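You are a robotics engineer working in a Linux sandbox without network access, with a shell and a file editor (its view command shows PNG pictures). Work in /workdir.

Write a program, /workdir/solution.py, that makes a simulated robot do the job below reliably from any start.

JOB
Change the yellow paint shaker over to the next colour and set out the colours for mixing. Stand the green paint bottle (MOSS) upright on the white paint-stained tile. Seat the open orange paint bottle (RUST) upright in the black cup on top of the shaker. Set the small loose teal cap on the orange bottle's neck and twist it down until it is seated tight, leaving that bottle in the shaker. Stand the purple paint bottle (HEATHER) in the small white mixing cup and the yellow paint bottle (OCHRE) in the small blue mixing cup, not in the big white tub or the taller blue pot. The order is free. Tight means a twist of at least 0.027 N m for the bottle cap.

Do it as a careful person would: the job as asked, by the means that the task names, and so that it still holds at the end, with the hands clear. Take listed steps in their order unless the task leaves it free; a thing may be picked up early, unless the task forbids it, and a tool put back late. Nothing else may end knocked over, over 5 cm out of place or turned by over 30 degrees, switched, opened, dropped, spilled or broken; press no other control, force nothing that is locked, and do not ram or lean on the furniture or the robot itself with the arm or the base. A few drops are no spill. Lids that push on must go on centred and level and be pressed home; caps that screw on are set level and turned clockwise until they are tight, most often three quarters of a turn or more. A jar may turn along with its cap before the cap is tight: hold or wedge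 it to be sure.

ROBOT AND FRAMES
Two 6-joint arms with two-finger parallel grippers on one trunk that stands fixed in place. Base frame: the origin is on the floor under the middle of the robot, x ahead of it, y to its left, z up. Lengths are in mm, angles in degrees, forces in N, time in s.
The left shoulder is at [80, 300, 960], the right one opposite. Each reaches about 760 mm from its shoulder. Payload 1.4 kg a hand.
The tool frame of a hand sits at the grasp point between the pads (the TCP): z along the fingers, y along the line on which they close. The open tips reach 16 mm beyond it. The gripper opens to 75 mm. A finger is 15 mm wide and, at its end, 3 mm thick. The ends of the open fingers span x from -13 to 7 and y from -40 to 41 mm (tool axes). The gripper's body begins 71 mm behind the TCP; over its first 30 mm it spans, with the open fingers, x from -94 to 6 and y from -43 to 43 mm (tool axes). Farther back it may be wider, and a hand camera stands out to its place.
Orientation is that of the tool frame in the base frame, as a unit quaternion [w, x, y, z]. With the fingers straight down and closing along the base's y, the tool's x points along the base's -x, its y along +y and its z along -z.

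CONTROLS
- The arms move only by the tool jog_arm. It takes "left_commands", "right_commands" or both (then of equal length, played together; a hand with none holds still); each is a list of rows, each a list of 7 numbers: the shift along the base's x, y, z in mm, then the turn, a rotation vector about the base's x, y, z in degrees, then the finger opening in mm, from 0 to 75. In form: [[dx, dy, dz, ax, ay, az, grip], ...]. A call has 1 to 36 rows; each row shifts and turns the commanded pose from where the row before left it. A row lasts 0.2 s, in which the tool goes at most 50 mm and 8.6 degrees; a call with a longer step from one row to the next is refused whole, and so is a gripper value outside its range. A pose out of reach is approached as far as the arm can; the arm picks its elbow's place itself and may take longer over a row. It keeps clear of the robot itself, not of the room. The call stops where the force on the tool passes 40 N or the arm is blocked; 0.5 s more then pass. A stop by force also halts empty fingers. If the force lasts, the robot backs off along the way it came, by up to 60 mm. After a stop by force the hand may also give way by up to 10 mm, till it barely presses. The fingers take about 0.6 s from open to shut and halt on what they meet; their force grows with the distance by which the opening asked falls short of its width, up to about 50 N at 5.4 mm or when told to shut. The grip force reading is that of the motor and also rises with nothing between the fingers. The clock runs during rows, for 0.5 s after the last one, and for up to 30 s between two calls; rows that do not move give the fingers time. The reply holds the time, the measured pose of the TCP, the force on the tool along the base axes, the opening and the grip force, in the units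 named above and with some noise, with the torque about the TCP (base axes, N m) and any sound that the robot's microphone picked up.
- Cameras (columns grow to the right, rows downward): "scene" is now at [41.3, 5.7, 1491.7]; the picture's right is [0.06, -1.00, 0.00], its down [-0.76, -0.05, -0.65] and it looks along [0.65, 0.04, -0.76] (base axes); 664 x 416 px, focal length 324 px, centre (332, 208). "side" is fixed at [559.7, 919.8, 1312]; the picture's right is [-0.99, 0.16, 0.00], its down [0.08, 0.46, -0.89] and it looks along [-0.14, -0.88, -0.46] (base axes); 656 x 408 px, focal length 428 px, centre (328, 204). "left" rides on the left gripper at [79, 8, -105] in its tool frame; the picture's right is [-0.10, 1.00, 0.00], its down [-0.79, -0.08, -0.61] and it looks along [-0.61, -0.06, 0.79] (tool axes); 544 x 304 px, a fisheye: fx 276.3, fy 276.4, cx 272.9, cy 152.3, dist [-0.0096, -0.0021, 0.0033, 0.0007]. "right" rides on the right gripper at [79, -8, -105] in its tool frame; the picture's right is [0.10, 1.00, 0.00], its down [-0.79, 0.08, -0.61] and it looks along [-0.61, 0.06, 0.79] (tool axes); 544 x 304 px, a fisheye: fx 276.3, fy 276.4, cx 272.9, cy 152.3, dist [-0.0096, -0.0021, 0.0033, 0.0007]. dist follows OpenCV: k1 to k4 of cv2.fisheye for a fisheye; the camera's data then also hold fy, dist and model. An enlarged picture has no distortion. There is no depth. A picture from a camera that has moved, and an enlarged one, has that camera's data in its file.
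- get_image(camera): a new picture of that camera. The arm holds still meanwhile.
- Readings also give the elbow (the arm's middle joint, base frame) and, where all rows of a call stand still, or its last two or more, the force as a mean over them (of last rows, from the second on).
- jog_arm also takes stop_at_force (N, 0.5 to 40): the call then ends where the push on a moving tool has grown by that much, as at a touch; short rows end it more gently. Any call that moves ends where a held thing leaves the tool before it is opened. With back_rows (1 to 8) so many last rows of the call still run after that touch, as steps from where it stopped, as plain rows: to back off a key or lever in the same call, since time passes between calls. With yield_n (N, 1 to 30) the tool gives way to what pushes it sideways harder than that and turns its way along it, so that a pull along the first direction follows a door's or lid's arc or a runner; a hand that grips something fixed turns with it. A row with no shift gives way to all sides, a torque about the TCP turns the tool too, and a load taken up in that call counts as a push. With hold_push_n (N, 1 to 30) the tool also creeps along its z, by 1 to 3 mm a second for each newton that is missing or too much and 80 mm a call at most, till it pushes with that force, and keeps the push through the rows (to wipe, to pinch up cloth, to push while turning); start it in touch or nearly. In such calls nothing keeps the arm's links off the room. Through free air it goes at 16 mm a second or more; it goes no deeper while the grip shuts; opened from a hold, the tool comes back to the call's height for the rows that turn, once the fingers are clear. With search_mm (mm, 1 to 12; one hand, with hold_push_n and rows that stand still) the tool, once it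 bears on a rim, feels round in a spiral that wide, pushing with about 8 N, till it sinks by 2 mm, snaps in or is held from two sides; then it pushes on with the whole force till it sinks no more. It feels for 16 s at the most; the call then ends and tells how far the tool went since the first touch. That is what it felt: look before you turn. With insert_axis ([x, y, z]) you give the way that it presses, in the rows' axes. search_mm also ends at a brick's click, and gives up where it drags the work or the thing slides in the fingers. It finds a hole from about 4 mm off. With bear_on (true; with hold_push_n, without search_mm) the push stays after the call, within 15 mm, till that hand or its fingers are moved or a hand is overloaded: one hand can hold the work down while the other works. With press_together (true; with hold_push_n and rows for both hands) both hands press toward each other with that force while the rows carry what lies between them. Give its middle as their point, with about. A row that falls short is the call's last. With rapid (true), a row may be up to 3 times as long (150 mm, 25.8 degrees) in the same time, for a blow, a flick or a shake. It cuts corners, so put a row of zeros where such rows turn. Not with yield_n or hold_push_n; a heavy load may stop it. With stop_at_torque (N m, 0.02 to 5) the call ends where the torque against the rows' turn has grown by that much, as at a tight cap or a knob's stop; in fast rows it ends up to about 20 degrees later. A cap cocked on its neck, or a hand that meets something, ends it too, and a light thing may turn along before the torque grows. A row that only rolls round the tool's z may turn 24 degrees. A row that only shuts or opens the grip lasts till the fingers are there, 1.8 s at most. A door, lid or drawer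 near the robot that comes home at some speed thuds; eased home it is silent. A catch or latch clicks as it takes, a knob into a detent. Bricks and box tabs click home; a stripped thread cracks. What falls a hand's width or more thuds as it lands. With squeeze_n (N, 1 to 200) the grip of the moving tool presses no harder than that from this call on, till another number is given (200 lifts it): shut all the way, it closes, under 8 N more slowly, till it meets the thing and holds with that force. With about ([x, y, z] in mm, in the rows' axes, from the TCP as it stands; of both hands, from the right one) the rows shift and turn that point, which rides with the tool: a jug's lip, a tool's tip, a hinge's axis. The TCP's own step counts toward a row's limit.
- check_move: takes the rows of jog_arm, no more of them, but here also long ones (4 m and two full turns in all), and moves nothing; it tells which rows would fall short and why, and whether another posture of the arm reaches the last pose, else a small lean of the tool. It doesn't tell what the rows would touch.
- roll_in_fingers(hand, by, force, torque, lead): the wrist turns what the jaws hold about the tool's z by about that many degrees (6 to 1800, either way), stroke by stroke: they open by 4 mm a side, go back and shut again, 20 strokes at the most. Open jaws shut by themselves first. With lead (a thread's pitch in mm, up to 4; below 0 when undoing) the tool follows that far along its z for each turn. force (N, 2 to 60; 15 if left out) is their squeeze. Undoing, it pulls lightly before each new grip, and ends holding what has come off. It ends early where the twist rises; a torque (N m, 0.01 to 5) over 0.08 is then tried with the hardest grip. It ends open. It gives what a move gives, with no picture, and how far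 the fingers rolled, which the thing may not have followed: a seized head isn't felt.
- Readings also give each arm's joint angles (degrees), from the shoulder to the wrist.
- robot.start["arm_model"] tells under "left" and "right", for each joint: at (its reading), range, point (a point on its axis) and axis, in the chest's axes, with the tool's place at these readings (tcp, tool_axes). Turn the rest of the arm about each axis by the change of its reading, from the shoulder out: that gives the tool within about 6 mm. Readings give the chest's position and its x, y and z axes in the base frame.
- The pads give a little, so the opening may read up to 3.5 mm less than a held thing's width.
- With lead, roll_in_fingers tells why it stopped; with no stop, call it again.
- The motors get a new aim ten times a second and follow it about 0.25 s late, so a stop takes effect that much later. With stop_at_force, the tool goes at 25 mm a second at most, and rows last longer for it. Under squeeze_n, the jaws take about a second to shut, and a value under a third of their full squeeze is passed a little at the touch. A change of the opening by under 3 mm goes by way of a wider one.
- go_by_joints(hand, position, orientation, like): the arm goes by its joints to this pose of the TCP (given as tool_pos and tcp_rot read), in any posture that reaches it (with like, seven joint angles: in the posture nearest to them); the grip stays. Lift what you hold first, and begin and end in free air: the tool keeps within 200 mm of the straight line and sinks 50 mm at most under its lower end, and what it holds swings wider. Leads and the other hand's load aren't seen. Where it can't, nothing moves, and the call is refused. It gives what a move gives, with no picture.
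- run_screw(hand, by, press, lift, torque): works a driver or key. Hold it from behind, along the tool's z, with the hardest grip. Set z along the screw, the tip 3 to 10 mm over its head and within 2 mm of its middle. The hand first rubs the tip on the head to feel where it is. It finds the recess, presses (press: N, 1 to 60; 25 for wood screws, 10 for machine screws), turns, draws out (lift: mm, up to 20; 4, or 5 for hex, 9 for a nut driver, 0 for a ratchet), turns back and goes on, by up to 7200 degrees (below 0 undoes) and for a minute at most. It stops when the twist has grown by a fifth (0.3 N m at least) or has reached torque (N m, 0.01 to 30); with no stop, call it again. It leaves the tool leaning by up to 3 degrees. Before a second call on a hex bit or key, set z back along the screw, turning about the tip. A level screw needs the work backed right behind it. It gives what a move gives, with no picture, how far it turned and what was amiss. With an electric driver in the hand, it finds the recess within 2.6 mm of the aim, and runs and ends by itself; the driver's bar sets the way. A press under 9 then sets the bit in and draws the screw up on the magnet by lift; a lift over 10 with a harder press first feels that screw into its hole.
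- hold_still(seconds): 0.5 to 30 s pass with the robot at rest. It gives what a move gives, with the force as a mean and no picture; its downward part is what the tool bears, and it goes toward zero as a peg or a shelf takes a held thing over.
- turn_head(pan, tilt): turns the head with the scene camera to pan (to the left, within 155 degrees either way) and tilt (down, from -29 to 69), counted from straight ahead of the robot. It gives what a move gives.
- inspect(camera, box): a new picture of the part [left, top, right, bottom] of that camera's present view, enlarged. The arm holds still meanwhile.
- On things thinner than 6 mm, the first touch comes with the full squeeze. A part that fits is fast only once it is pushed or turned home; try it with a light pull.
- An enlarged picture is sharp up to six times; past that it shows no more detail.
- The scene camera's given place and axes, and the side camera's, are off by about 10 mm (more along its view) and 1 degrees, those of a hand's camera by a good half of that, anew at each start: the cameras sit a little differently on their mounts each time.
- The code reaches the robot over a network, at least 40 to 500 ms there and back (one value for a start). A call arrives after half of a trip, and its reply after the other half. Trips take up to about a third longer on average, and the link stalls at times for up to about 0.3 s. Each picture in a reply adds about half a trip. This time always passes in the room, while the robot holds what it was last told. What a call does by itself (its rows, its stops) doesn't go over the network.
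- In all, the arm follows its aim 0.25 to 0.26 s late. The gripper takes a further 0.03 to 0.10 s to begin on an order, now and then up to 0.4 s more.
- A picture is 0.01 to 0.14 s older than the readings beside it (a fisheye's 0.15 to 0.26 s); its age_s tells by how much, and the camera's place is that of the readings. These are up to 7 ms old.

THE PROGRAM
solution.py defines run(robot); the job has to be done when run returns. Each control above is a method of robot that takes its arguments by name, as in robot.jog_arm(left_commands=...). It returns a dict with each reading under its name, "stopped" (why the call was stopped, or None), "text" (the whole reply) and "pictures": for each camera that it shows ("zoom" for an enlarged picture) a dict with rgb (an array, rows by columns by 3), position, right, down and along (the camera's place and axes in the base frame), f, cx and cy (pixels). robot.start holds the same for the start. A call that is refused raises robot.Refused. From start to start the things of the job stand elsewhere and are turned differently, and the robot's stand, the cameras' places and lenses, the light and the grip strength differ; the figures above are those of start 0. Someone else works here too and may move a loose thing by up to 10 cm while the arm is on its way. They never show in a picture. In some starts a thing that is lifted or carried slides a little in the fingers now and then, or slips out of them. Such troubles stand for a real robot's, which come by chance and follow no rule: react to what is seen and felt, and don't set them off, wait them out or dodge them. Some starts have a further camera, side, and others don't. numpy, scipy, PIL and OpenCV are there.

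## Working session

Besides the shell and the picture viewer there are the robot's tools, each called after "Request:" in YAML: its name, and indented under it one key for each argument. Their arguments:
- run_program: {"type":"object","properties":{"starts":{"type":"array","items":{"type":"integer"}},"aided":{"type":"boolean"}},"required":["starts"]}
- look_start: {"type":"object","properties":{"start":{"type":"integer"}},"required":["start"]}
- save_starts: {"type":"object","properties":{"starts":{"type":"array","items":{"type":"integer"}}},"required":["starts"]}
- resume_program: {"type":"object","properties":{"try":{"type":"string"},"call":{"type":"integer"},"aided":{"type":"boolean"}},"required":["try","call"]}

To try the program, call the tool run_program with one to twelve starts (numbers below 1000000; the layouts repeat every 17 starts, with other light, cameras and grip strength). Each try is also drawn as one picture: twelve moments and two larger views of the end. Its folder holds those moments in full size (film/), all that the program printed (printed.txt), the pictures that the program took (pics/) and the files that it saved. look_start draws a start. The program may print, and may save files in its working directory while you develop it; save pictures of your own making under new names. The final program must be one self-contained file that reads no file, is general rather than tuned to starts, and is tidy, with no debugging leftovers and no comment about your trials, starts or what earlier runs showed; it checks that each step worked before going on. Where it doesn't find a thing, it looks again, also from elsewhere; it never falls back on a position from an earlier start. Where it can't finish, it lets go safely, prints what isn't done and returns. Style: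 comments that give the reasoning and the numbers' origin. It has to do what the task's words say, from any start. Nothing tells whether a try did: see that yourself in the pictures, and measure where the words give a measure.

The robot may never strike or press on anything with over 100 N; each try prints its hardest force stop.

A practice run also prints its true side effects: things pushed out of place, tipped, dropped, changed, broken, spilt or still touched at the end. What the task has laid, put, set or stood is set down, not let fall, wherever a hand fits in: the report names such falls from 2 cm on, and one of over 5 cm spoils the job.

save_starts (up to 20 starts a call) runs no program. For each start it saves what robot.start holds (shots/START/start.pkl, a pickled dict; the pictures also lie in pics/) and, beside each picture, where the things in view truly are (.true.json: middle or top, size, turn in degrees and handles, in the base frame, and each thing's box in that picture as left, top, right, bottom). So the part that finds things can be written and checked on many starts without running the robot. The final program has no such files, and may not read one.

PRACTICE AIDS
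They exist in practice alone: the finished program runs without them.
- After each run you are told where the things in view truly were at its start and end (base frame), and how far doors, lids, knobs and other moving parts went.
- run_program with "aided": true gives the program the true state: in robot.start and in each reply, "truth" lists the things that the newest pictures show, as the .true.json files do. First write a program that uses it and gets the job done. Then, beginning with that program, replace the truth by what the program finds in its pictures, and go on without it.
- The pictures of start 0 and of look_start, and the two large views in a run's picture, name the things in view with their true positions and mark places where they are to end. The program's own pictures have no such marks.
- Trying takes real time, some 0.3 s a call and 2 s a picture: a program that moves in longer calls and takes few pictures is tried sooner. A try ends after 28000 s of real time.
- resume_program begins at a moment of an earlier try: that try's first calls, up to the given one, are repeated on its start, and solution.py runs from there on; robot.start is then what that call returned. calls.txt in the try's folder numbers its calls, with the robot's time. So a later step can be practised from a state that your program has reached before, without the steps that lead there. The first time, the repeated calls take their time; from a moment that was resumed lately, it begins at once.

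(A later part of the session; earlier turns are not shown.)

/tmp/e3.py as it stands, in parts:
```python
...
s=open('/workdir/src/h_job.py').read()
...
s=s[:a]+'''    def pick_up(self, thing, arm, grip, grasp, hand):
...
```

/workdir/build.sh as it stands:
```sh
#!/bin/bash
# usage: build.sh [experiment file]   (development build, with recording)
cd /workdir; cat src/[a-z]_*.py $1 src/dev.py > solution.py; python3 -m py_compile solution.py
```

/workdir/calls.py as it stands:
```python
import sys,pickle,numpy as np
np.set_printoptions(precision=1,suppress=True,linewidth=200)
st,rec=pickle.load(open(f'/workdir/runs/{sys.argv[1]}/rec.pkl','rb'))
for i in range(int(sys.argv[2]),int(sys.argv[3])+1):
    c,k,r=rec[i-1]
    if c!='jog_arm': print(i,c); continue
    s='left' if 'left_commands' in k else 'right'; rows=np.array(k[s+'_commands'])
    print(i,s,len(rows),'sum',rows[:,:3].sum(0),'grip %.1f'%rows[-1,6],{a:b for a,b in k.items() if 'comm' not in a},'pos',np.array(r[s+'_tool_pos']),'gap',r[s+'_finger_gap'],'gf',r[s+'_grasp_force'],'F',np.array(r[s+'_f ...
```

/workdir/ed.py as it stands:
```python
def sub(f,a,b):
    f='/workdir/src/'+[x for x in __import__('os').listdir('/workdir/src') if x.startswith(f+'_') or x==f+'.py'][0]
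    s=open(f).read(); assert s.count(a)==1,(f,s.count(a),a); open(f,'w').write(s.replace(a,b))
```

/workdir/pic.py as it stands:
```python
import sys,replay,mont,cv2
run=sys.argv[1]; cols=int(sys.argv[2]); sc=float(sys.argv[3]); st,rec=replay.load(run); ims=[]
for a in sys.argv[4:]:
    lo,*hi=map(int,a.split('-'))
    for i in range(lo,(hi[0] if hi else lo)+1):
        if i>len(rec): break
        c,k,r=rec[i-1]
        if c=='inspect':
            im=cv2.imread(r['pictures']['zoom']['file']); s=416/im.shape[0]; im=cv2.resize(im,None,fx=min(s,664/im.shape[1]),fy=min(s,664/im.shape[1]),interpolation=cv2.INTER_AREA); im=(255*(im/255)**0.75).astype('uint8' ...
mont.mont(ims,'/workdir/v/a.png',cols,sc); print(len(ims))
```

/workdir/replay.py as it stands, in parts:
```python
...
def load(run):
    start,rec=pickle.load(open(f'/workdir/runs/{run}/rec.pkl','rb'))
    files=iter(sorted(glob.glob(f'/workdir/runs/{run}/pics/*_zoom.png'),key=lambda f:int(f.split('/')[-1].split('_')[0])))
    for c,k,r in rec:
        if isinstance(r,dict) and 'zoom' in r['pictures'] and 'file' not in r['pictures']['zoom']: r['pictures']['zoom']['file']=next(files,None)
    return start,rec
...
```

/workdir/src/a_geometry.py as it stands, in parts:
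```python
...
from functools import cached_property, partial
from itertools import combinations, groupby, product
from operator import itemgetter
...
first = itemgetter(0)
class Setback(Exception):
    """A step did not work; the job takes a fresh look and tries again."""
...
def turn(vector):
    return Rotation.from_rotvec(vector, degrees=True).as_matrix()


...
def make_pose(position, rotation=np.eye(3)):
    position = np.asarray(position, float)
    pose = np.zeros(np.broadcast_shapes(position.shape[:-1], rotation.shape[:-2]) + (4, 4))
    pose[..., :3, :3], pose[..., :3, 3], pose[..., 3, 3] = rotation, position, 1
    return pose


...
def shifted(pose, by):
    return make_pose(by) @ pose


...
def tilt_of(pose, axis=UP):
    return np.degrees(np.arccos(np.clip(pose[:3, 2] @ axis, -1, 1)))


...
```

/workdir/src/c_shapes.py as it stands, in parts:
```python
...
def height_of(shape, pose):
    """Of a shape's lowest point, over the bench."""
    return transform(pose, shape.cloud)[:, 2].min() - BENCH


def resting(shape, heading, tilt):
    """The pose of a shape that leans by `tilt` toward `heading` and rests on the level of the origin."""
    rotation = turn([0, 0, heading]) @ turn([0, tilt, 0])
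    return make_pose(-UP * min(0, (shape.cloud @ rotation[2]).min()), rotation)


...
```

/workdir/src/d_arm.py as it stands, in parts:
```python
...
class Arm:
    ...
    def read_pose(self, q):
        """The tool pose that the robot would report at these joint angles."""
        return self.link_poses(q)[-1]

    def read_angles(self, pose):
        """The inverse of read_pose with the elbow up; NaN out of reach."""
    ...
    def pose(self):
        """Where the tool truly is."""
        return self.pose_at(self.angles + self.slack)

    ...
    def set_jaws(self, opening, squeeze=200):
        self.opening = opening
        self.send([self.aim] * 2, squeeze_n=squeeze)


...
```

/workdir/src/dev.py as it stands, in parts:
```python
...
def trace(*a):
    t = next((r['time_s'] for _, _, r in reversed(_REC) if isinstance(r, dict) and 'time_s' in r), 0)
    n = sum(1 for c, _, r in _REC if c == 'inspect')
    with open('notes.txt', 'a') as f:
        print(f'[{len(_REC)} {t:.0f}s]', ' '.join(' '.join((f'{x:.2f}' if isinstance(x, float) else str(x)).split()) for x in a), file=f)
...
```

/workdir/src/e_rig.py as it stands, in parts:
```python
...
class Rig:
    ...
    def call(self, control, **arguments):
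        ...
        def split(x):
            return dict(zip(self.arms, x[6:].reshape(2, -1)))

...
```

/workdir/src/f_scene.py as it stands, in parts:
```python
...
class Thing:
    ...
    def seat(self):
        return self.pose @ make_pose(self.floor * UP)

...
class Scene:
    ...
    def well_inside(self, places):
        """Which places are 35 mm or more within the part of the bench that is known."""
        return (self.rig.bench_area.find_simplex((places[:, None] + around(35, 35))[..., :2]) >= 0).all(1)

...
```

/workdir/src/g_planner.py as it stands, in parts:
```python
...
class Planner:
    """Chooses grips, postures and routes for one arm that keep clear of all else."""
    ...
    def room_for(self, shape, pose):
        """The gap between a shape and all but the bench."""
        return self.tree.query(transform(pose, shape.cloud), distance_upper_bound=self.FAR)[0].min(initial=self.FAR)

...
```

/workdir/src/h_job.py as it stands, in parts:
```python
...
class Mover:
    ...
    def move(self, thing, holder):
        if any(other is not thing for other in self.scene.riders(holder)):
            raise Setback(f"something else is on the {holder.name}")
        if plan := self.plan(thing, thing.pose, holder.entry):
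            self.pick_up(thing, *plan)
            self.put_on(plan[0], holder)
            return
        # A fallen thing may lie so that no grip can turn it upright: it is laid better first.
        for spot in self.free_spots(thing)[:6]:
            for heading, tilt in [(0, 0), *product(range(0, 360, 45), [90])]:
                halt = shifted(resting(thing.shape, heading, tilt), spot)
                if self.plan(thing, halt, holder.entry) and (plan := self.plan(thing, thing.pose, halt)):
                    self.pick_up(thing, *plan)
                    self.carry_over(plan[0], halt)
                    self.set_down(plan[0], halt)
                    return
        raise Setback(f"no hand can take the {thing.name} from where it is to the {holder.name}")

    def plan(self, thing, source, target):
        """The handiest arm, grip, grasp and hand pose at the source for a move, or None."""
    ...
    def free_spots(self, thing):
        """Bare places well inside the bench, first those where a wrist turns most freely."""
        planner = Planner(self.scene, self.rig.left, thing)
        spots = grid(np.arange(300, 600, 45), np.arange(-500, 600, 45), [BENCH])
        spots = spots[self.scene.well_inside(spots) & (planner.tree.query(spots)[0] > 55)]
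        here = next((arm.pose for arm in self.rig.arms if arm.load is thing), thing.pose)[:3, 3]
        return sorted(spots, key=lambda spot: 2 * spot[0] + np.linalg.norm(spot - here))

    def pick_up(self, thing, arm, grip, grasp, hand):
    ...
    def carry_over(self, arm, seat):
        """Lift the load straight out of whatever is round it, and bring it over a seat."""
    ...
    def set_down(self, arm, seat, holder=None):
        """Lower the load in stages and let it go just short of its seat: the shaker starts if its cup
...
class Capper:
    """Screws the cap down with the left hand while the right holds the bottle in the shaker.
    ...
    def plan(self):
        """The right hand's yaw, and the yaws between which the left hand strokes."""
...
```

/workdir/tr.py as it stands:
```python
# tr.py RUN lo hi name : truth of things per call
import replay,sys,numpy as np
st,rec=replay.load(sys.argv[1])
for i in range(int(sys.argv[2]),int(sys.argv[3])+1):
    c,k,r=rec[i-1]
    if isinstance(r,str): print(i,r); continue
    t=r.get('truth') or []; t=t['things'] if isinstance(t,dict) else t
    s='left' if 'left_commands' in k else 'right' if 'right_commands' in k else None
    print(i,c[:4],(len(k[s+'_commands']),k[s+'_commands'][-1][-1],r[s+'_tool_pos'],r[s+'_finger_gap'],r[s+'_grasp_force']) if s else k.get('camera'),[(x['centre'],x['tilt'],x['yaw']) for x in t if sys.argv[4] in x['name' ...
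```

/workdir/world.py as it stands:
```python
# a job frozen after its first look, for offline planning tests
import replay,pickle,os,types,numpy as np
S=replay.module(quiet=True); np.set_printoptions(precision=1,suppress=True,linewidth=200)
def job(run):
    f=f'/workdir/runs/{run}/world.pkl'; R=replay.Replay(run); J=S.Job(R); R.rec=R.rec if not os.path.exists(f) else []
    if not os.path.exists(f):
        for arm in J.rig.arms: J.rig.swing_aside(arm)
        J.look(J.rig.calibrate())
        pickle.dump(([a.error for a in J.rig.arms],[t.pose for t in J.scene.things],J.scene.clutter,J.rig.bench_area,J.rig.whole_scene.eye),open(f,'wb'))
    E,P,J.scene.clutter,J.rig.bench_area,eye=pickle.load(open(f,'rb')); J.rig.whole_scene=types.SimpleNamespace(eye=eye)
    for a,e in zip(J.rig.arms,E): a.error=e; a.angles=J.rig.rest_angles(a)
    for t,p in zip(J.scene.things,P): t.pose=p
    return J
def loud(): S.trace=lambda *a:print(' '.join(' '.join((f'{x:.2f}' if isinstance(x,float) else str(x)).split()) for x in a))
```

```bash
cd /workdir && python3 - <<'EOF'
from ed import sub
sub('h','''        # A fallen thing may lie so that no grip can turn it upright: it is laid better first.
        for spot in self.free_spots(thing)[:6]:
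            for heading, tilt in [(0, 0), *product(range(0, 360, 45), [90])]:
                halt = shifted(resting(thing.shape, heading, tilt), spot)
                if self.plan(thing, halt, holder.entry) and (plan := self.plan(thing, thing.pose, halt)):
                    self.pick_up(thing, *plan)
                    self.carry_over(plan[0], halt)
                    self.set_down(plan[0], halt)
                    return
        raise Setback(f"no hand can take the {thing.name} from where it is to the {holder.name}")
''','''        for halt in self.halts(thing, holder):
            if plan := self.plan(thing, thing.pose, halt):
                self.pick_up(thing, *plan)
                self.carry_over(plan[0], halt)
                self.set_down(plan[0], halt)
                return
        raise Setback(f"no hand can take the {thing.name} from where it is to the {holder.name}")

    def halts(self, thing, holder):
        """Poses that bring a fallen thing nearer to its holder when one grip will not do: stood
        up where the wrist turns freely, or failing that, laid so that it can be stood up."""
        stands = (make_pose(spot) for spot in self.free_spots(thing)[:12])
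        stands = list(islice((stand for stand in stands if self.plan(thing, stand, holder.entry)), 4))
        yield from stands
        for stand, heading in product(stands, (90, 270, 135, 225, 180)):
            halt = stand @ resting(thing.shape, heading, 90)
            if self.plan(thing, halt, stand):
                yield halt
''')
sub('a','from itertools import combinations, groupby, product','from itertools import combinations, groupby, islice, product')
EOF
./build.sh; cat > t_lie.py <<'EOF'
from world import *
import sys,time
rng=np.random.default_rng(int(sys.argv[1])); N=int(sys.argv[2]); names=sys.argv[3].split(',')
for r in sys.argv[4:]:
    J=job(r); s=J.scene; M=J.mover
    for t,h in ((s.green,s.tile),(s.orange,s.shaker),(s.cap,s.orange),(s.purple,s.white_cup),(s.yellow,s.blue_cup)):
        a,b=t.pose[:3,3].copy(),h.seat[:3,3]; out=[]
        for n in range(N*(t.name.split()[0] in names)):
            P=S.Planner(s,J.rig.left,t)
            while True:
                p=a+rng.random()*(b-a)+rng.normal(0,45,3); p[2]=800; hd=rng.integers(360); pose=S.shifted(S.resting(t.shape,hd,90),p)
                room=P.room_for(t.shape,pose)
                if room>2 and s.well_inside(p[None])[0] and np.linalg.norm(p-s.shaker.pose[:3,3])>55: break
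            t.pose=pose; t0=time.time(); path=''
            for k in range(4):
                if M.plan(t,t.pose,h.entry): path+='D'; break
                halt=next((x for x in M.halts(t,h) if M.plan(t,t.pose,x)),None)
                if halt is None: path+='FAIL'; break
                path+='U' if S.tilt_of(halt)<5 else 'L'; t.pose=halt
            out.append(f'{path}({p[0]:.0f},{p[1]:.0f},h{hd},r{room:.0f},{time.time()-t0:.0f}s)')
        if out: print(r[4:],t.name[:6],*out,flush=True)
        t.pose=h.seat
EOF
export OMP_NUM_THREADS=1; timeout 560 python3 t_lie.py 1 4 green,orange,cap,purple,yellow 014_start2 018_start28 > v/l1.txt & timeout 560 python3 t_lie.py 2 4 green,orange,cap,purple,yellow 014_start3 016_start15 > v/l2.txt; wait; cat v/l1.txt v/l2.txt
```

```text
start2 green  FAIL(548,279,h89,r2,12s) D(488,270,h112,r8,0s) D(600,355,h224,r21,0s) LD(513,241,h24,r5,2s)
start2 orange D(449,271,h111,r18,0s) FAIL(538,210,h163,r7,9s) UD(439,113,h277,r25,1s) FAIL(511,217,h199,r8,8s)
start2 cap D(458,237,h151,r40,1s) D(467,219,h30,r31,1s) D(451,209,h251,r31,1s) FAIL(552,194,h27,r9,13s)
start2 purple LD(569,-406,h338,r40,2s) FAIL(550,-408,h284,r14,9s) D(517,-423,h109,r17,0s) FAIL(531,-410,h201,r11,9s)
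start2 yellow D(639,-192,h217,r40,0s) D(540,-212,h130,r40,0s) D(563,-185,h194,r29,0s) LD(483,-291,h4,r40,3s)
start28 green  D(433,401,h266,r26,0s) LD(643,334,h333,r40,2s) LD(556,295,h90,r9,3s) FAIL(454,271,h354,r3,11s)
start28 orange LD(548,324,h64,r40,2s) D(561,307,h179,r18,0s) LD(505,272,h44,r9,2s) FAIL(593,280,h171,r21,8s)
start28 cap D(517,311,h146,r40,1s) D(458,220,h178,r21,1s) D(461,306,h158,r40,1s) D(486,272,h57,r21,1s)
start28 purple FAIL(547,-340,h99,r5,12s) LUD(570,-325,h9,r40,5s) D(469,-307,h141,r21,0s) D(454,-316,h223,r40,0s)
start28 yellow LUD(581,-168,h308,r40,4s) FAIL(692,-44,h126,r40,16s) FAIL(638,-177,h257,r40,17s) LD(553,-191,h226,r6,4s)
start3 green  D(407,257,h161,r38,0s) FAIL(532,232,h175,r10,14s) D(491,300,h180,r21,0s) D(512,293,h197,r3,0s)
start3 orange LD(543,222,h81,r16,2s) LD(532,235,h3,r16,2s) LD(658,303,h346,r40,2s) LD(500,332,h352,r6,2s)
start3 cap D(516,251,h138,r36,1s) FAIL(567,228,h296,r22,13s) FAIL(477,221,h241,r12,14s) D(415,242,h230,r40,1s)
start3 purple LD(554,-399,h253,r16,2s) LD(469,-351,h72,r19,2s) D(525,-428,h202,r40,0s) LD(531,-348,h260,r35,2s)
start3 yellow FAIL(645,-229,h251,r40,13s) UD(517,-209,h171,r40,1s) LUD(558,-178,h34,r40,4s) FAIL(646,-172,h298,r27,14s)
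start15 green  LD(587,314,h54,r40,4s) LD(413,245,h57,r3,4s) D(435,137,h177,r18,0s) D(430,320,h159,r2,0s)
start15 orange D(451,313,h116,r25,0s) D(451,359,h237,r4,0s) LD(529,383,h279,r40,2s) D(433,323,h268,r8,0s)
start15 cap D(446,327,h195,r40,1s) FAIL(524,288,h66,r40,17s) FAIL(447,302,h264,r24,15s) D(399,280,h73,r40,1s)
start15 purple LUD(526,-256,h359,r40,4s) LD(465,-342,h25,r40,2s) D(511,-326,h134,r40,0s) LD(536,-341,h262,r40,2s)
start15 yellow LD(501,-98,h30,r26,6s) D(388,-138,h152,r40,1s) D(409,-163,h178,r40,1s) D(403,-185,h301,r40,1s)
```

```bash
cd /workdir && cat > exp_drop.py <<'EOF'

# dev experiment: open the jaws in mid-carry
import os as _os
_rng = np.random.default_rng(int(_os.urandom(3).hex(), 16))
_todo = set(DROP) if 'DROP' in globals() else {_rng.choice(["green", "orange", "cap", "cap"]), _rng.choice(["purple", "yellow"])}
_carry = Planner.carry
def _drop_carry(self, end):
    arm = self.arm; name = arm.load.name.split()[0]
    if name not in _todo: return _carry(self, end)
    _todo.discard(name); call = arm.rig.call
    def hacked(control, **k):
        key = arm.side + '_commands'
        if key not in k: return call(control, **k)
        rows = k[key]; n = int(_rng.integers(0, max(1, len(rows) - 4))); rows = rows[:n + 3]
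        for r in rows[n:]: r[6] = 45
        arm.rig.call = call; trace("DROPPING", name, n, len(k[key])); print("dropped", name, n, "of", len(k[key]))
        call(control, **{key: rows}); 
        P = arm.read_pose(arm.aim)
        for r in rows: P = make_pose(P[:3, 3] + r[:3], turn(r[3:6]) @ P[:3, :3])
        arm.aim = arm.read_angles(P); arm.set_jaws(0) if height_of(arm.load.shape, arm.load_pose) > 50 else None; arm.load = None
        raise Setback("the held thing left the tool")
    arm.rig.call = hacked
    _carry(self, end)
Planner.carry = _drop_carry
def _skip(self): self.tight = True
Capper.tighten = _skip
EOF
./build.sh exp_drop.py
```

```text
(no output)
```

Request:
run_program:
  starts: [32,33,34,35,36,37,38,39]
  aided: true

```text
start 32: the program ran to its end; ended at 924 s after 506 calls; force stops 0; side effects: paint rust/cap tipped; picture: runs/019_start32/film.png
truly, at the start (base frame, mm): paint bottle middle [470.0, 200.0, 900.0], turned -90.0 degrees; palette tile middle [351.0, 414.0, 803.0], turned -67.0 degrees; paint bottle middle [527.0, 376.0, 834.0], turned -165.0 degrees; paint shaker cup top [470.0, 200.0, 866.0], turned -90.0 degrees; paint bottle middle [430.0, -350.0, 834.0], turned -90.0 degrees; mixing cup middle [641.0, -333.0, 821.0], turned -58.0 degrees; paint bottle middle [430.0, -210.0, 834.0], turned -90.0 degrees; mixing cup middle [451.0, -84.0, 821.0], turned -11.0 degrees; bottle cap middle [430.0, -350.0, 863.0], turned -90.0 degrees; bottle cap middle [430.0, -210.0, 863.0], turned -90.0 degrees; bottle cap middle [410.0, 300.0, 811.0], turned -90.0 degrees; bottle cap middle [470.0, 200.0, 929.0], turned -90.0 degrees; shaker cup middle [470.0, 200.0, 865.0], slid to -0.0 (shut 0.0, open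 4.0); paint shaker middle [470.0, 200.0, 828.0], turned -90.0 degrees; craft stick middle [810.0, -300.0, 801.0], turned -2.0 degrees; craft stick middle [814.0, -323.0, 801.0], turned 2.0 degrees
truly, at the end (base frame, mm): paint bottle middle [349.0, 413.0, 841.0], turned -46.0 degrees; palette tile middle [351.0, 414.0, 803.0], turned -67.0 degrees; paint bottle middle [469.0, 198.0, 900.0], turned 176.0 degrees; paint shaker cup top [470.0, 200.0, 866.0], turned -90.0 degrees; paint bottle middle [639.0, -333.0, 838.0], turned -90.0 degrees; mixing cup middle [641.0, -333.0, 821.0], turned -58.0 degrees; paint bottle middle [452.0, -84.0, 838.0], turned 30.0 degrees; mixing cup middle [451.0, -84.0, 821.0], turned -11.0 degrees; bottle cap middle [349.0, 413.0, 870.0], turned -46.0 degrees
truly, parts that move: shaker cup slides from 0 (shut) to 4 (open) mm: -0 at the start, -0 to -0 on the way, -0 at the end; second bench drawer unit drawer slides from 0 (shut) to 475 (open) mm: 0 at the start, 0 to 0 on the way, 0 at the end
dropped cap 14 of 19
Setback while trying to set the cap on the orange bottle: the held thing left the tool.
Setback while trying to set the cap on the orange bottle: the cap is nowhere to be seen.
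dropped yellow 1 of 15
Setback while trying to stand the yellow bottle in the blue cup: the held thing left the tool.
Setback while trying to set the cap on the orange bottle: the cap is nowhere to be seen.
Setback while trying to set the cap on the orange bottle: the cap is nowhere to be seen.
Setback while trying to set the cap on the orange bottle: the cap is nowhere to be seen.
Setback while trying to set the cap on the orange bottle: the cap is nowhere to be seen.
Not done: set the cap on the orange bottle; twist the cap tight.

start 33: the program ran to its end; ended at 524 s after 336 calls; force stops 0; side effects: none; picture: runs/019_start33/film.png
truly, at the start (base frame, mm): paint bottle middle [470.0, 200.0, 900.0], turned -90.0 degrees; palette tile middle [421.0, 466.0, 803.0], turned -148.0 degrees; paint bottle middle [526.0, 318.0, 834.0], turned 21.0 degrees; paint shaker cup top [470.0, 200.0, 866.0], turned -90.0 degrees; paint bottle middle [430.0, -350.0, 834.0], turned -90.0 degrees; mixing cup middle [503.0, -343.0, 821.0], turned 69.0 degrees; paint bottle middle [430.0, -210.0, 834.0], turned -90.0 degrees; mixing cup middle [587.0, -293.0, 821.0], turned 20.0 degrees; bottle cap middle [430.0, -350.0, 863.0], turned -90.0 degrees; bottle cap middle [430.0, -210.0, 863.0], turned -90.0 degrees; bottle cap middle [410.0, 300.0, 811.0], turned -90.0 degrees; bottle cap middle [470.0, 200.0, 929.0], turned -90.0 degrees; shaker cup middle [470.0, 200.0, 865.0], slid to -0.0 (shut 0.0, open 4.0); paint shaker middle [470.0, 200.0, 828.0], turned -90.0 degrees; craft stick middle [810.0, -300.0, 801.0], turned -2.0 degrees; craft stick middle [814.0, -323.0, 801.0], turned 2.0 degrees
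truly, at the end (base frame, mm): paint bottle middle [422.0, 465.0, 841.0], turned -78.0 degrees; palette tile middle [421.0, 466.0, 803.0], turned -148.0 degrees; paint bottle middle [469.0, 201.0, 900.0], turned 72.0 degrees; paint shaker cup top [470.0, 200.0, 866.0], turned -90.0 degrees; paint bottle middle [500.0, -343.0, 838.0], turned -89.0 degrees; mixing cup middle [503.0, -342.0, 821.0], turned 69.0 degrees; paint bottle middle [585.0, -294.0, 838.0], turned -100.0 degrees; mixing cup middle [587.0, -293.0, 821.0], turned 20.0 degrees; bottle cap middle [422.0, 465.0, 870.0], turned -78.0 degrees
truly, parts that move: shaker cup slides from 0 (shut) to 4 (open) mm: -0 at the start, -0 to -0 on the way, -0 at the end; second bench drawer unit drawer slides from 0 (shut) to 475 (open) mm: 0 at the start, 0 to 0 on the way, 0 at the end
dropped green 15 of 26
Setback while trying to stand the green bottle on the tile: the held thing left the tool.
Setback while trying to stand the green bottle on the tile: the left arm stopped in row 12 (left hand): the held thing left the tool; the commanded pose is now the measured one.
dropped purple 1 of 12
Setback while trying to stand the purple bottle in the white cup: the held thing left the tool.
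The job is done.

start 34: the program ran to its end; ended at 458 s after 317 calls; force stops 0; side effects: none; picture: runs/019_start34/film.png
truly, at the start (base frame, mm): paint bottle middle [520.0, 150.0, 900.0], turned -90.0 degrees; palette tile middle [538.0, 426.0, 803.0], turned -11.0 degrees; paint bottle middle [512.0, 240.0, 834.0], turned -106.0 degrees; paint shaker cup top [520.0, 150.0, 866.0], turned -90.0 degrees; paint bottle middle [480.0, -400.0, 834.0], turned -90.0 degrees; mixing cup middle [633.0, -426.0, 821.0], turned 66.0 degrees; paint bottle middle [480.0, -260.0, 834.0], turned -90.0 degrees; mixing cup middle [648.0, -121.0, 821.0], turned 20.0 degrees; bottle cap middle [480.0, -260.0, 863.0], turned -90.0 degrees; bottle cap middle [460.0, 250.0, 811.0], turned -90.0 degrees; bottle cap middle [480.0, -400.0, 863.0], turned -90.0 degrees; bottle cap middle [520.0, 150.0, 929.0], turned -90.0 degrees; shaker cup middle [520.0, 150.0, 865.0], slid to -0.0 (shut 0.0, open 4.0); paint shaker middle [520.0, 150.0, 828.0], turned -90.0 degrees
truly, at the end (base frame, mm): paint bottle middle [537.0, 426.0, 841.0], turned -51.0 degrees; palette tile middle [538.0, 426.0, 803.0], turned -11.0 degrees; paint bottle middle [519.0, 152.0, 900.0], turned -116.0 degrees; paint shaker cup top [520.0, 150.0, 866.0], turned -90.0 degrees; paint bottle middle [636.0, -427.0, 838.0], turned -58.0 degrees; mixing cup middle [633.0, -426.0, 821.0], turned 66.0 degrees; paint bottle middle [645.0, -123.0, 838.0], turned -81.0 degrees; mixing cup middle [648.0, -122.0, 821.0], turned 18.0 degrees
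truly, parts that move: shaker cup slides from 0 (shut) to 4 (open) mm: -0 at the start, -0 to -0 on the way, -0 at the end; second bench drawer unit drawer slides from 0 (shut) to 475 (open) mm: 0 at the start, 0 to 0 on the way, 0 at the end
dropped cap 8 of 19
Setback while trying to set the cap on the orange bottle: the held thing left the tool.
dropped yellow 0 of 22
Setback while trying to stand the yellow bottle in the blue cup: the held thing left the tool.
The job is done.

start 35: the program ran to its end; ended at 405 s after 307 calls; force stops 0; side effects: none; picture: runs/019_start35/film.png
truly, at the start (base frame, mm): paint bottle middle [520.0, 150.0, 900.0], turned -90.0 degrees; palette tile middle [436.0, 447.0, 803.0], turned 161.0 degrees; paint bottle middle [539.0, 321.0, 834.0], turned -29.0 degrees; paint shaker cup top [520.0, 150.0, 866.0], turned -90.0 degrees; paint bottle middle [480.0, -400.0, 834.0], turned -90.0 degrees; mixing cup middle [563.0, -339.0, 821.0], turned 23.0 degrees; paint bottle middle [480.0, -260.0, 834.0], turned -90.0 degrees; mixing cup middle [517.0, -118.0, 821.0], turned 35.0 degrees; bottle cap middle [480.0, -260.0, 863.0], turned -90.0 degrees; bottle cap middle [460.0, 250.0, 811.0], turned -90.0 degrees; bottle cap middle [520.0, 150.0, 929.0], turned -90.0 degrees; shaker cup middle [520.0, 150.0, 865.0], slid to -0.0 (shut 0.0, open 4.0); bottle cap middle [480.0, -400.0, 863.0], turned -90.0 degrees; paint shaker middle [520.0, 150.0, 828.0], turned -90.0 degrees
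truly, at the end (base frame, mm): paint bottle middle [432.0, 446.0, 841.0], turned -53.0 degrees; palette tile middle [436.0, 447.0, 803.0], turned 161.0 degrees; paint bottle middle [520.0, 150.0, 900.0], turned 112.0 degrees; paint shaker cup top [520.0, 150.0, 866.0], turned -90.0 degrees; paint bottle middle [560.0, -339.0, 838.0], turned 72.0 degrees; mixing cup middle [563.0, -339.0, 821.0], turned 23.0 degrees; paint bottle middle [513.0, -119.0, 838.0], turned -81.0 degrees; mixing cup middle [517.0, -118.0, 821.0], turned 35.0 degrees; bottle cap middle [432.0, 446.0, 870.0], turned -53.0 degrees
truly, parts that move: shaker cup slides from 0 (shut) to 4 (open) mm: -0 at the start, -0 to -0 on the way, -0 at the end; top bench drawer unit drawer slides from 0 (shut) to 475 (open) mm: 0 at the start, 0 to 0 on the way, 0 at the end; second bench drawer unit drawer slides from 0 (shut) to 475 (open) mm: 0 at the start, 0 to 0 on the way, 0 at the end
dropped orange 14 of 20
Setback while trying to seat the orange bottle in the shaker: the held thing left the tool.
dropped purple 9 of 14
Setback while trying to stand the purple bottle in the white cup: the held thing left the tool.
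The job is done.

start 36: the program ran to its end; ended at 410 s after 274 calls; force stops 0; side effects: none; picture: runs/019_start36/film.png
truly, at the start (base frame, mm): paint bottle middle [520.0, 150.0, 900.0], turned -90.0 degrees; palette tile middle [506.0, 383.0, 803.0], turned 147.0 degrees; paint bottle middle [497.0, 242.0, 834.0], turned 173.0 degrees; paint shaker cup top [520.0, 150.0, 866.0], turned -90.0 degrees; paint bottle middle [480.0, -400.0, 834.0], turned -90.0 degrees; mixing cup middle [525.0, -458.0, 821.0], turned 7.0 degrees; paint bottle middle [480.0, -260.0, 834.0], turned -90.0 degrees; mixing cup middle [567.0, -119.0, 821.0], turned 49.0 degrees; bottle cap middle [480.0, -260.0, 863.0], turned -90.0 degrees; bottle cap middle [460.0, 250.0, 811.0], turned -90.0 degrees; bottle cap middle [520.0, 150.0, 929.0], turned -90.0 degrees; shaker cup middle [520.0, 150.0, 865.0], slid to -0.0 (shut 0.0, open 4.0); paint shaker middle [520.0, 150.0, 828.0], turned -90.0 degrees; bottle cap middle [480.0, -400.0, 863.0], turned -90.0 degrees
truly, at the end (base frame, mm): paint bottle middle [504.0, 384.0, 841.0], turned -65.0 degrees; palette tile middle [506.0, 383.0, 803.0], turned 147.0 degrees; paint bottle middle [520.0, 152.0, 900.0], turned 163.0 degrees; paint shaker cup top [520.0, 150.0, 866.0], turned -90.0 degrees; paint bottle middle [523.0, -457.0, 838.0], turned -100.0 degrees; mixing cup middle [525.0, -458.0, 821.0], turned 7.0 degrees; paint bottle middle [631.0, -73.0, 838.0], turned -72.0 degrees; mixing cup middle [632.0, -72.0, 821.0], turned 50.0 degrees; bottle cap middle [523.0, -457.0, 867.0], turned -100.0 degrees; bottle cap middle [504.0, 384.0, 870.0], turned -65.0 degrees
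truly, parts that move: shaker cup slides from 0 (shut) to 4 (open) mm: -0 at the start, -0 to -0 on the way, -0 at the end; second bench drawer unit drawer slides from 0 (shut) to 475 (open) mm: 0 at the start, 0 to 0 on the way, 0 at the end
dropped green 9 of 24
Setback while trying to stand the green bottle on the tile: the held thing left the tool.
dropped yellow 11 of 18
Setback while trying to stand the yellow bottle in the blue cup: the held thing left the tool.
The job is done.

start 37: the program ran to its end; ended at 676 s after 365 calls; force stops 0; side effects: none; picture: runs/019_start37/film.png
truly, at the start (base frame, mm): paint bottle middle [520.0, 150.0, 900.0], turned -90.0 degrees; palette tile middle [479.0, 389.0, 803.0], turned -90.0 degrees; paint bottle middle [555.0, 286.0, 834.0], turned 98.0 degrees; paint shaker cup top [520.0, 150.0, 866.0], turned -90.0 degrees; paint bottle middle [480.0, -400.0, 834.0], turned -90.0 degrees; mixing cup middle [581.0, -397.0, 821.0], turned -69.0 degrees; paint bottle middle [480.0, -260.0, 834.0], turned -90.0 degrees; mixing cup middle [720.0, -229.0, 821.0], turned -42.0 degrees; bottle cap middle [480.0, -260.0, 863.0], turned -90.0 degrees; bottle cap middle [460.0, 250.0, 811.0], turned -90.0 degrees; bottle cap middle [520.0, 150.0, 929.0], turned -90.0 degrees; bottle cap middle [480.0, -400.0, 863.0], turned -90.0 degrees; shaker cup middle [520.0, 150.0, 865.0], slid to -0.0 (shut 0.0, open 4.0); paint shaker middle [520.0, 150.0, 828.0], turned -90.0 degrees
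truly, at the end (base frame, mm): paint bottle middle [478.0, 389.0, 841.0], turned -62.0 degrees; palette tile middle [479.0, 389.0, 803.0], turned -90.0 degrees; paint bottle middle [520.0, 150.0, 900.0], turned 79.0 degrees; paint shaker cup top [520.0, 150.0, 866.0], turned -90.0 degrees; paint bottle middle [579.0, -397.0, 838.0], turned -91.0 degrees; mixing cup middle [581.0, -397.0, 821.0], turned -69.0 degrees; paint bottle middle [718.0, -229.0, 838.0], turned -100.0 degrees; mixing cup middle [720.0, -229.0, 821.0], turned -42.0 degrees; bottle cap middle [478.0, 389.0, 870.0], turned -62.0 degrees
truly, parts that move: shaker cup slides from 0 (shut) to 4 (open) mm: -0 at the start, -0 to -0 on the way, -0 at the end; top bench drawer unit drawer slides from 0 (shut) to 475 (open) mm: 0 at the start, 0 to 0 on the way, 0 at the end; second bench drawer unit drawer slides from 0 (shut) to 475 (open) mm: 0 at the start, 0 to 0 on the way, 0 at the end
dropped green 19 of 24
Setback while trying to stand the green bottle on the tile: the held thing left the tool.
dropped purple 4 of 14
Setback while trying to stand the purple bottle in the white cup: the held thing left the tool.
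The job is done.

start 38: the program ran to its end; ended at 500 s after 335 calls; force stops 0; side effects: none; picture: runs/019_start38/film.png
truly, at the start (base frame, mm): paint bottle middle [520.0, 200.0, 900.0], turned -90.0 degrees; palette tile middle [506.0, 527.0, 803.0], turned -151.0 degrees; paint bottle middle [552.0, 292.0, 834.0], turned 168.0 degrees; paint shaker cup top [520.0, 200.0, 866.0], turned -90.0 degrees; paint bottle middle [480.0, -350.0, 834.0], turned -90.0 degrees; mixing cup middle [596.0, -343.0, 821.0], turned -58.0 degrees; paint bottle middle [480.0, -210.0, 834.0], turned -90.0 degrees; mixing cup middle [471.0, -88.0, 821.0], turned 97.0 degrees; bottle cap middle [480.0, -350.0, 863.0], turned -90.0 degrees; bottle cap middle [480.0, -210.0, 863.0], turned -90.0 degrees; bottle cap middle [460.0, 300.0, 811.0], turned -90.0 degrees; bottle cap middle [520.0, 200.0, 929.0], turned -90.0 degrees; shaker cup middle [520.0, 200.0, 865.0], slid to -0.0 (shut 0.0, open 4.0); paint shaker middle [520.0, 200.0, 828.0], turned -90.0 degrees
truly, at the end (base frame, mm): paint bottle middle [504.0, 526.0, 841.0], turned -55.0 degrees; palette tile middle [506.0, 527.0, 803.0], turned -151.0 degrees; paint bottle middle [519.0, 200.0, 900.0], turned 167.0 degrees; paint shaker cup top [520.0, 200.0, 866.0], turned -90.0 degrees; paint bottle middle [594.0, -344.0, 838.0], turned -79.0 degrees; mixing cup middle [596.0, -343.0, 821.0], turned -58.0 degrees; paint bottle middle [466.0, -84.0, 838.0], turned -62.0 degrees; mixing cup middle [469.0, -87.0, 821.0], turned 97.0 degrees; bottle cap middle [504.0, 526.0, 870.0], turned -55.0 degrees
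truly, parts that move: shaker cup slides from 0 (shut) to 4 (open) mm: -0 at the start, -0 to -0 on the way, -0 at the end; second bench drawer unit drawer slides from 0 (shut) to 475 (open) mm: 0 at the start, 0 to 0 on the way, 0 at the end
dropped green 26 of 31
Setback while trying to stand the green bottle on the tile: the held thing left the tool.
dropped yellow 7 of 15
Setback while trying to stand the yellow bottle in the blue cup: the held thing left the tool.
The job is done.

start 39: the program ran to its end; ended at 459 s after 289 calls; force stops 0; side effects: none; picture: runs/019_start39/film.png
truly, at the start (base frame, mm): paint bottle middle [520.0, 200.0, 900.0], turned -90.0 degrees; palette tile middle [531.0, 476.0, 803.0], turned -162.0 degrees; paint bottle middle [582.0, 313.0, 834.0], turned -118.0 degrees; paint shaker cup top [520.0, 200.0, 866.0], turned -90.0 degrees; paint bottle middle [480.0, -350.0, 834.0], turned -90.0 degrees; mixing cup middle [701.0, -294.0, 821.0], turned -134.0 degrees; paint bottle middle [480.0, -210.0, 834.0], turned -90.0 degrees; mixing cup middle [607.0, -288.0, 821.0], turned 36.0 degrees; bottle cap middle [460.0, 300.0, 811.0], turned -90.0 degrees; bottle cap middle [480.0, -350.0, 863.0], turned -90.0 degrees; bottle cap middle [480.0, -210.0, 863.0], turned -90.0 degrees; shaker cup middle [520.0, 200.0, 865.0], slid to -0.0 (shut 0.0, open 4.0); bottle cap middle [520.0, 200.0, 929.0], turned -90.0 degrees; paint shaker middle [520.0, 200.0, 828.0], turned -90.0 degrees; left-hand brick wing wall middle [695.0, 426.0, 806.0], turned -87.0 degrees; flat paintbrush middle [755.0, 260.0, 806.0], turned 86.0 degrees
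truly, at the end (base frame, mm): paint bottle middle [531.0, 476.0, 841.0], turned -61.0 degrees; palette tile middle [531.0, 476.0, 803.0], turned -162.0 degrees; paint bottle middle [518.0, 200.0, 900.0], turned -128.0 degrees; paint shaker cup top [520.0, 200.0, 866.0], turned -90.0 degrees; paint bottle middle [698.0, -295.0, 838.0], turned -81.0 degrees; mixing cup middle [701.0, -294.0, 821.0], turned -134.0 degrees; paint bottle middle [606.0, -287.0, 838.0], turned -102.0 degrees; mixing cup middle [607.0, -288.0, 821.0], turned 36.0 degrees; bottle cap middle [531.0, 476.0, 870.0], turned -61.0 degrees
truly, parts that move: shaker cup slides from 0 (shut) to 4 (open) mm: -0 at the start, -0 to -0 on the way, -0 at the end; second bench drawer unit drawer slides from 0 (shut) to 475 (open) mm: 0 at the start, 0 to 0 on the way, 0 at the end
dropped cap 4 of 19
Setback while trying to set the cap on the orange bottle: the held thing left the tool.
dropped purple 16 of 23
Setback while trying to stand the purple bottle in the white cup: the held thing left the tool.
The job is done.
```

```bash
cd /workdir; for s in 32 33 34 35 36 37 38 39; do echo "== $s"; sed -n '/DROPPING/,$p' runs/019_start$s/notes.txt | grep -E 'seek|DROPP' | grep -v 'seek cap .*None' | sed 's/\[[0-9. ]*\] (array//' | cut -c1-110; done; python3 tr.py 019_start36 200 274 cup -100 | head -12;  sed -n '/DROPPING/,$p' runs/019_start32/notes.txt | grep -E 'TRUTH|seek' | head -12 | cut -c1-170
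```

```text
== 32
[131 196s] DROPPING cap 14 19
[244 392s] DROPPING yellow 1 15
[256 402s] seek yellow bottle ([ 424.11, -200.34, 812.54]), 90)
== 33
[58 114s] DROPPING green 15 26
[70 127s] seek green bottle ([517.67, 319.27, 812.54]), 90)
[93 166s] seek green bottle ([537.18, 328.47, 812.54]), 90)
[184 302s] DROPPING purple 1 12
[197 314s] seek purple bottle ([ 419.14, -357.31, 800. ]), 0)
== 34
[142 230s] DROPPING cap 8 19
[159 244s] seek cap ([482.4 , 205.35, 800. ]), 0)
[260 384s] DROPPING yellow 0 22
[276 394s] seek yellow bottle ([ 473.7 , -257.27, 800. ]), 0)
== 35
[100 150s] DROPPING orange 14 20
[117 164s] seek orange bottle ([375.78, 373.92, 812.54]), 90)
[214 280s] DROPPING purple 9 14
[231 292s] seek purple bottle ([ 474.57, -378.31, 812.54]), 90)
== 36
[59 115s] DROPPING green 9 24
[71 128s] seek green bottle ([549.51, 228.32, 800. ]), 0)
[225 340s] DROPPING yellow 11 18
[238 355s] seek blue cup ([623.94, -82.89, 800. ]), 0)
[238 355s] seek yellow bottle ([ 529.15, -169.78, 800. ]), 0)
== 37
[62 139s] DROPPING green 19 24
[78 154s] seek green bottle [] None
[88 176s] seek green bottle [] None
[105 220s] seek green bottle [] None
[105 220s] seek green bottle [] None
[105 220s] seek green bottle [] None
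[105 220s] seek green bottle [] None
[105 220s] seek green bottle [] None
[105 220s] seek green bottle [] None
[105 220s] seek green bottle [] None
[105 220s] seek green bottle [0.] None
[122 270s] seek green bottle [] None
[122 270s] seek green bottle ([474.65, 376.54, 806.5 ]), 0)
[266 510s] DROPPING purple 4 14
[283 524s] seek purple bottle ([ 525.88, -385.57, 800. ]), 0)
== 38
[59 108s] DROPPING green 26 31
[71 123s] seek green bottle [] None
[81 132s] seek green bottle [] None
[98 168s] seek green bottle [] None
[98 168s] seek green bottle [] None
[98 168s] seek green bottle [] None
[98 168s] seek green bottle [] None
[98 168s] seek green bottle [] None
[98 168s] seek green bottle [] None
[98 168s] seek green bottle [] None
[98 168s] seek green bottle [] None
[115 210s] seek green bottle [] None
[115 210s] seek green bottle [] None
[115 210s] seek green bottle [] None
[115 210s] seek green bottle [] None
[115 210s] seek green bottle [] None
[115 210s] seek green bottle ([485.14, 503.99, 806.5 ]), 0)
[286 434s] DROPPING yellow 7 15
[299 447s] seek yellow bottle ([ 460.02, -151.96, 800. ]), 0)
== 39
[130 227s] DROPPING cap 4 19
[143 240s] seek cap ([460.67, 279.41, 800. ]), 0)
[198 321s] DROPPING purple 16 23
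[211 337s] seek purple bottle ([ 659.31, -313.64, 800. ]), 0)
200 insp right [([567.0, -119.0, 821.0], 0, 49.0)]
201 insp right [([567.0, -119.0, 821.0], 0, 49.0)]
202 jog_ (6, 0.0, [518.9, -459.2, 865.1], 24.0, 10.2) [([567.0, -119.0, 821.0], 0, 49.0)]
203 jog_ (6, 0.0, [518.6, -457.8, 862.1], 24.0, 9.7) [([567.0, -119.0, 821.0], 0, 49.0)]
204 jog_ (2, 29.0, [518.5, -457.9, 862.1], 29.1, 0.0) [([567.0, -119.0, 821.0], 0, 49.0)]
205 jog_ (12, 29.0, [467.7, -440.2, 940.1], 29.1, 0.0) [([567.0, -119.0, 821.0], 0, 49.0)]
206 jog_ (15, 29.0, [120.5, -560.6, 1016.3], 29.1, 0.1) [([567.0, -119.0, 821.0], 0, 49.0)]
207 insp scene [([567.0, -119.0, 821.0], 0, 49.0)]
208 insp scene [([567.0, -119.0, 821.0], 0, 49.0)]
209 insp scene [([567.0, -119.0, 821.0], 0, 49.0)]
210 insp scene [([567.0, -119.0, 821.0], 0, 49.0)]
211 insp scene [([567.0, -119.0, 821.0], 0, 49.0)]
[144 210s] seek cap [] None
[154 220s] seek cap [] None
[171 256s] seek cap [] None
[171 256s] seek cap [] None
[171 256s] seek cap [] None
[171 256s] seek cap [] None
[171 256s] seek cap [0. 0. 0.] None
[171 256s] seek cap [] None
[171 256s] seek cap [] None
[171 256s] seek cap [0. 0. 0. 0. 0.] None
[188 304s] seek cap [] None
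[188 304s] seek cap [] None
```

```bash
cd /workdir && sed -n '/STEP stand the yellow/,$p' runs/019_start36/notes.txt | grep -E 'TRUTH|carry|DROP' | head -6 | cut -c1-200; python3 calls.py 019_start36 225 230; python3 - <<'EOF'
import pickle,cv2
for run,rng,nm in (('019_start36',range(214,233),'mixing cup'),('019_start32',range(130,200),'bottle cap')):
    st,rec=pickle.load(open(f'/workdir/runs/{run}/rec.pkl','rb')); p=None
    for i in rng:
        t=[(x['centre'],x['tilt']) for x in rec[i-1][2].get('truth',[]) if x['name']==nm]
        if t!=p and t: print(i,rec[i-1][0],t)
        p=t
im=cv2.imread('/workdir/runs/019_start32/film.png'); print(im.shape); h=im.shape[0]; cv2.imwrite('/workdir/v/a.png',im[int(h*.6):])
EOF
```

```text
[217 327s] TRUTH cap[520,152,931]t0y-100
[224 337s] TRUTH bottle[480,-260,835]t0y-90
[225 340s] carry [[468, -267, 21], [482, -245, 22], [496, -224, 22], [510, -203, 22], [524, -181, 62], [537, -160, 62], [551, -139, 62]]
[225 340s] DROPPING yellow 11 18
[231 355s] TRUTH bottle[538,-161,834]t0y-83 cup[632,-72,821]t0y50
[241 364s] TRUTH cap[538,-161,863]t0y-83
225 right 8 sum [ 0.8 -0.5 27.5] grip 0.0 {} pos [ 474.1 -258.4  872.2] gap 24.1 gf 10.6 F [ 0.8 -0.2 -0.4] 
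226 right 14 sum [ 76.1 132.9  32.1] grip 45.0 {} pos [ 552.5 -127.   912.2] gap 45.1 gf 0.2 F [-6.4 -2.8 -1.2] 
227 right 2 sum [0. 0. 0.] grip 0.0 {'squeeze_n': 200} pos [ 552.1 -126.3  912.4] gap 0.0 gf 38.4 F [-1.2 -1.6 -0.4] 
228 right 2 sum [0. 0. 0.] grip 30.0 {'squeeze_n': 200} pos [ 552.2 -126.3  912.4] gap 29.9 gf 0.0 F [-3.7 -1.  -0.2] 
229 right 12 sum [-51.9 -22.8  77. ] grip 30.0 {} pos [ 502.1 -147.6  982.3] gap 29.9 gf 0.0 F [-0.2  0.3 -1. ] 
230 right 21 sum [-382.  -410.6   30.7] grip 30.0 {} pos [ 120.4 -558.3 1015.2] gap 29.9 gf 0.1 F [-1.1  2.  -2. ] 
214 inspect [([525.0, -458.0, 821.0], 0), ([567.0, -119.0, 821.0], 0)]
226 jog_arm [([525.0, -458.0, 821.0], 0), ([632.0, -72.0, 821.0], 0)]
130 inspect [([410.0, 299.0, 811.0], 0), ([349.0, 413.0, 870.0], 0)]
131 jog_arm [([411.0, 299.0, 836.0], 0), ([349.0, 413.0, 870.0], 0)]
132 jog_arm [([349.0, 413.0, 870.0], 0), ([430.0, -350.0, 863.0], 0)]
135 jog_arm [([349.0, 413.0, 870.0], 0), ([430.0, -350.0, 863.0], 0), ([430.0, -210.0, 863.0], 0)]
136 jog_arm [([349.0, 413.0, 870.0], 0), ([430.0, -350.0, 863.0], 0)]
157 jog_arm [([349.0, 413.0, 870.0], 0)]
161 jog_arm [([349.0, 413.0, 870.0], 0), ([430.0, -350.0, 863.0], 0)]
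163 jog_arm [([349.0, 413.0, 870.0], 0), ([430.0, -210.0, 863.0], 0), ([430.0, -350.0, 863.0], 0)]
165 jog_arm [([430.0, -210.0, 863.0], 0), ([349.0, 413.0, 870.0], 0), ([430.0, -350.0, 863.0], 0)]
167 jog_arm [([430.0, -210.0, 863.0], 0), ([430.0, -350.0, 863.0], 0)]
169 jog_arm [([430.0, -210.0, 863.0], 0), ([430.0, -350.0, 863.0], 0), ([349.0, 413.0, 870.0], 0)]
171 jog_arm [([349.0, 413.0, 870.0], 0), ([430.0, -350.0, 863.0], 0)]
172 jog_arm [([430.0, -350.0, 863.0], 0), ([430.0, -210.0, 863.0], 0), ([349.0, 413.0, 870.0], 0)]
176 jog_arm [([430.0, -210.0, 863.0], 0), ([430.0, -350.0, 863.0], 0), ([349.0, 413.0, 870.0], 0)]
184 jog_arm [([349.0, 413.0, 870.0], 0), ([430.0, -210.0, 863.0], 0)]
186 jog_arm [([430.0, -210.0, 863.0], 0), ([349.0, 413.0, 870.0], 0), ([430.0, -350.0, 863.0], 0)]
188 jog_arm [([349.0, 413.0, 870.0], 0), ([430.0, -350.0, 863.0], 0)]
197 jog_arm [([430.0, -350.0, 863.0], 0), ([430.0, -210.0, 863.0], 0), ([349.0, 413.0, 870.0], 0)]
(1000, 1280, 3)
```

View /workdir/v/a.png

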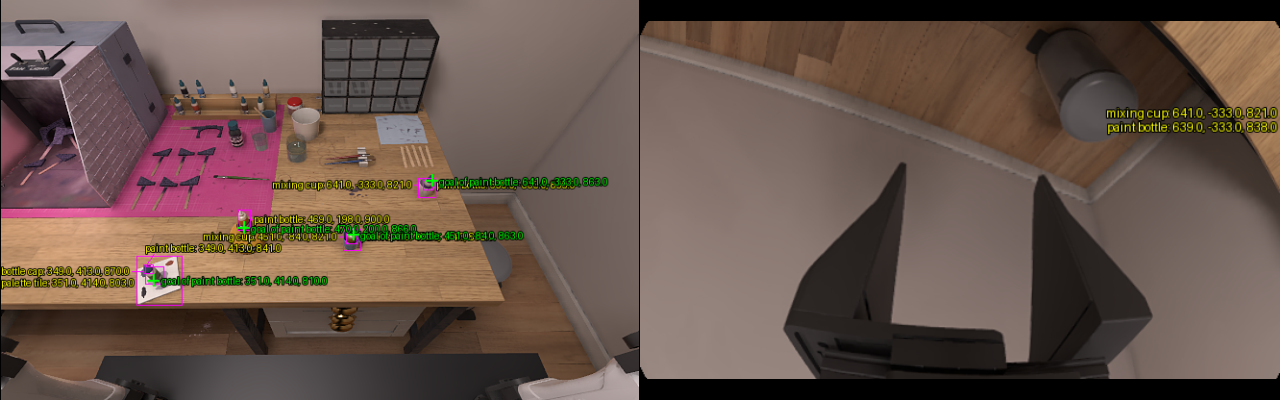

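```bash
cd /workdir && python3 pic.py 019_start32 3 0.7 157-169 182-186
```

```text
8
```

View /workdir/v/a.png

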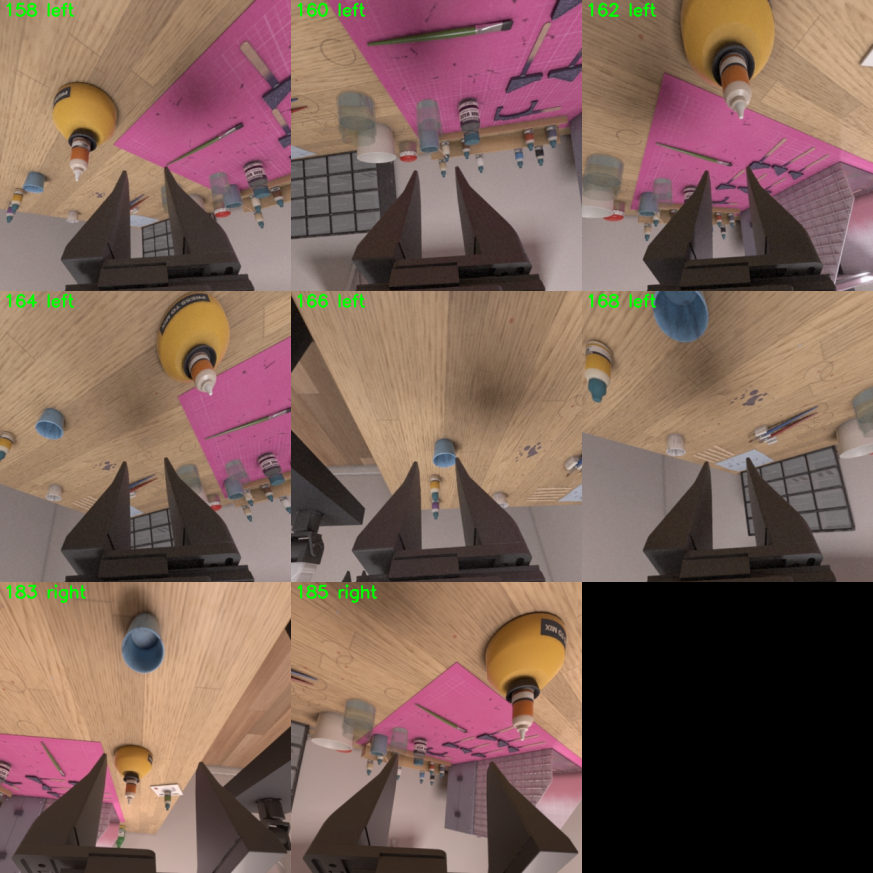

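```bash
cd /workdir && python3 pic.py 019_start32 3 0.55 146-154; grep -i 'sound\|heard\|thud' runs/019_start32/notes.txt | head -3; python3 - <<'EOF'
import pickle
st,rec=pickle.load(open(f'/workdir/runs/019_start32/rec.pkl','rb'))
for i in (132,133): print([l for l in rec[i-1][2]['text'].split('\n') if not l.startswith(('left_','right_','chest','head'))])
EOF
```

```text
6
[132 200s] REPLY heard thud
[133 202s] REPLY heard thud
['time_s: 200.4', "left joints allow a turn about the tool's z of: [130.0, -100.0]", 'heard: thud']
['time_s: 201.8', "left joints allow a turn about the tool's z of: [130.0, -100.0]", 'heard: thud']
```

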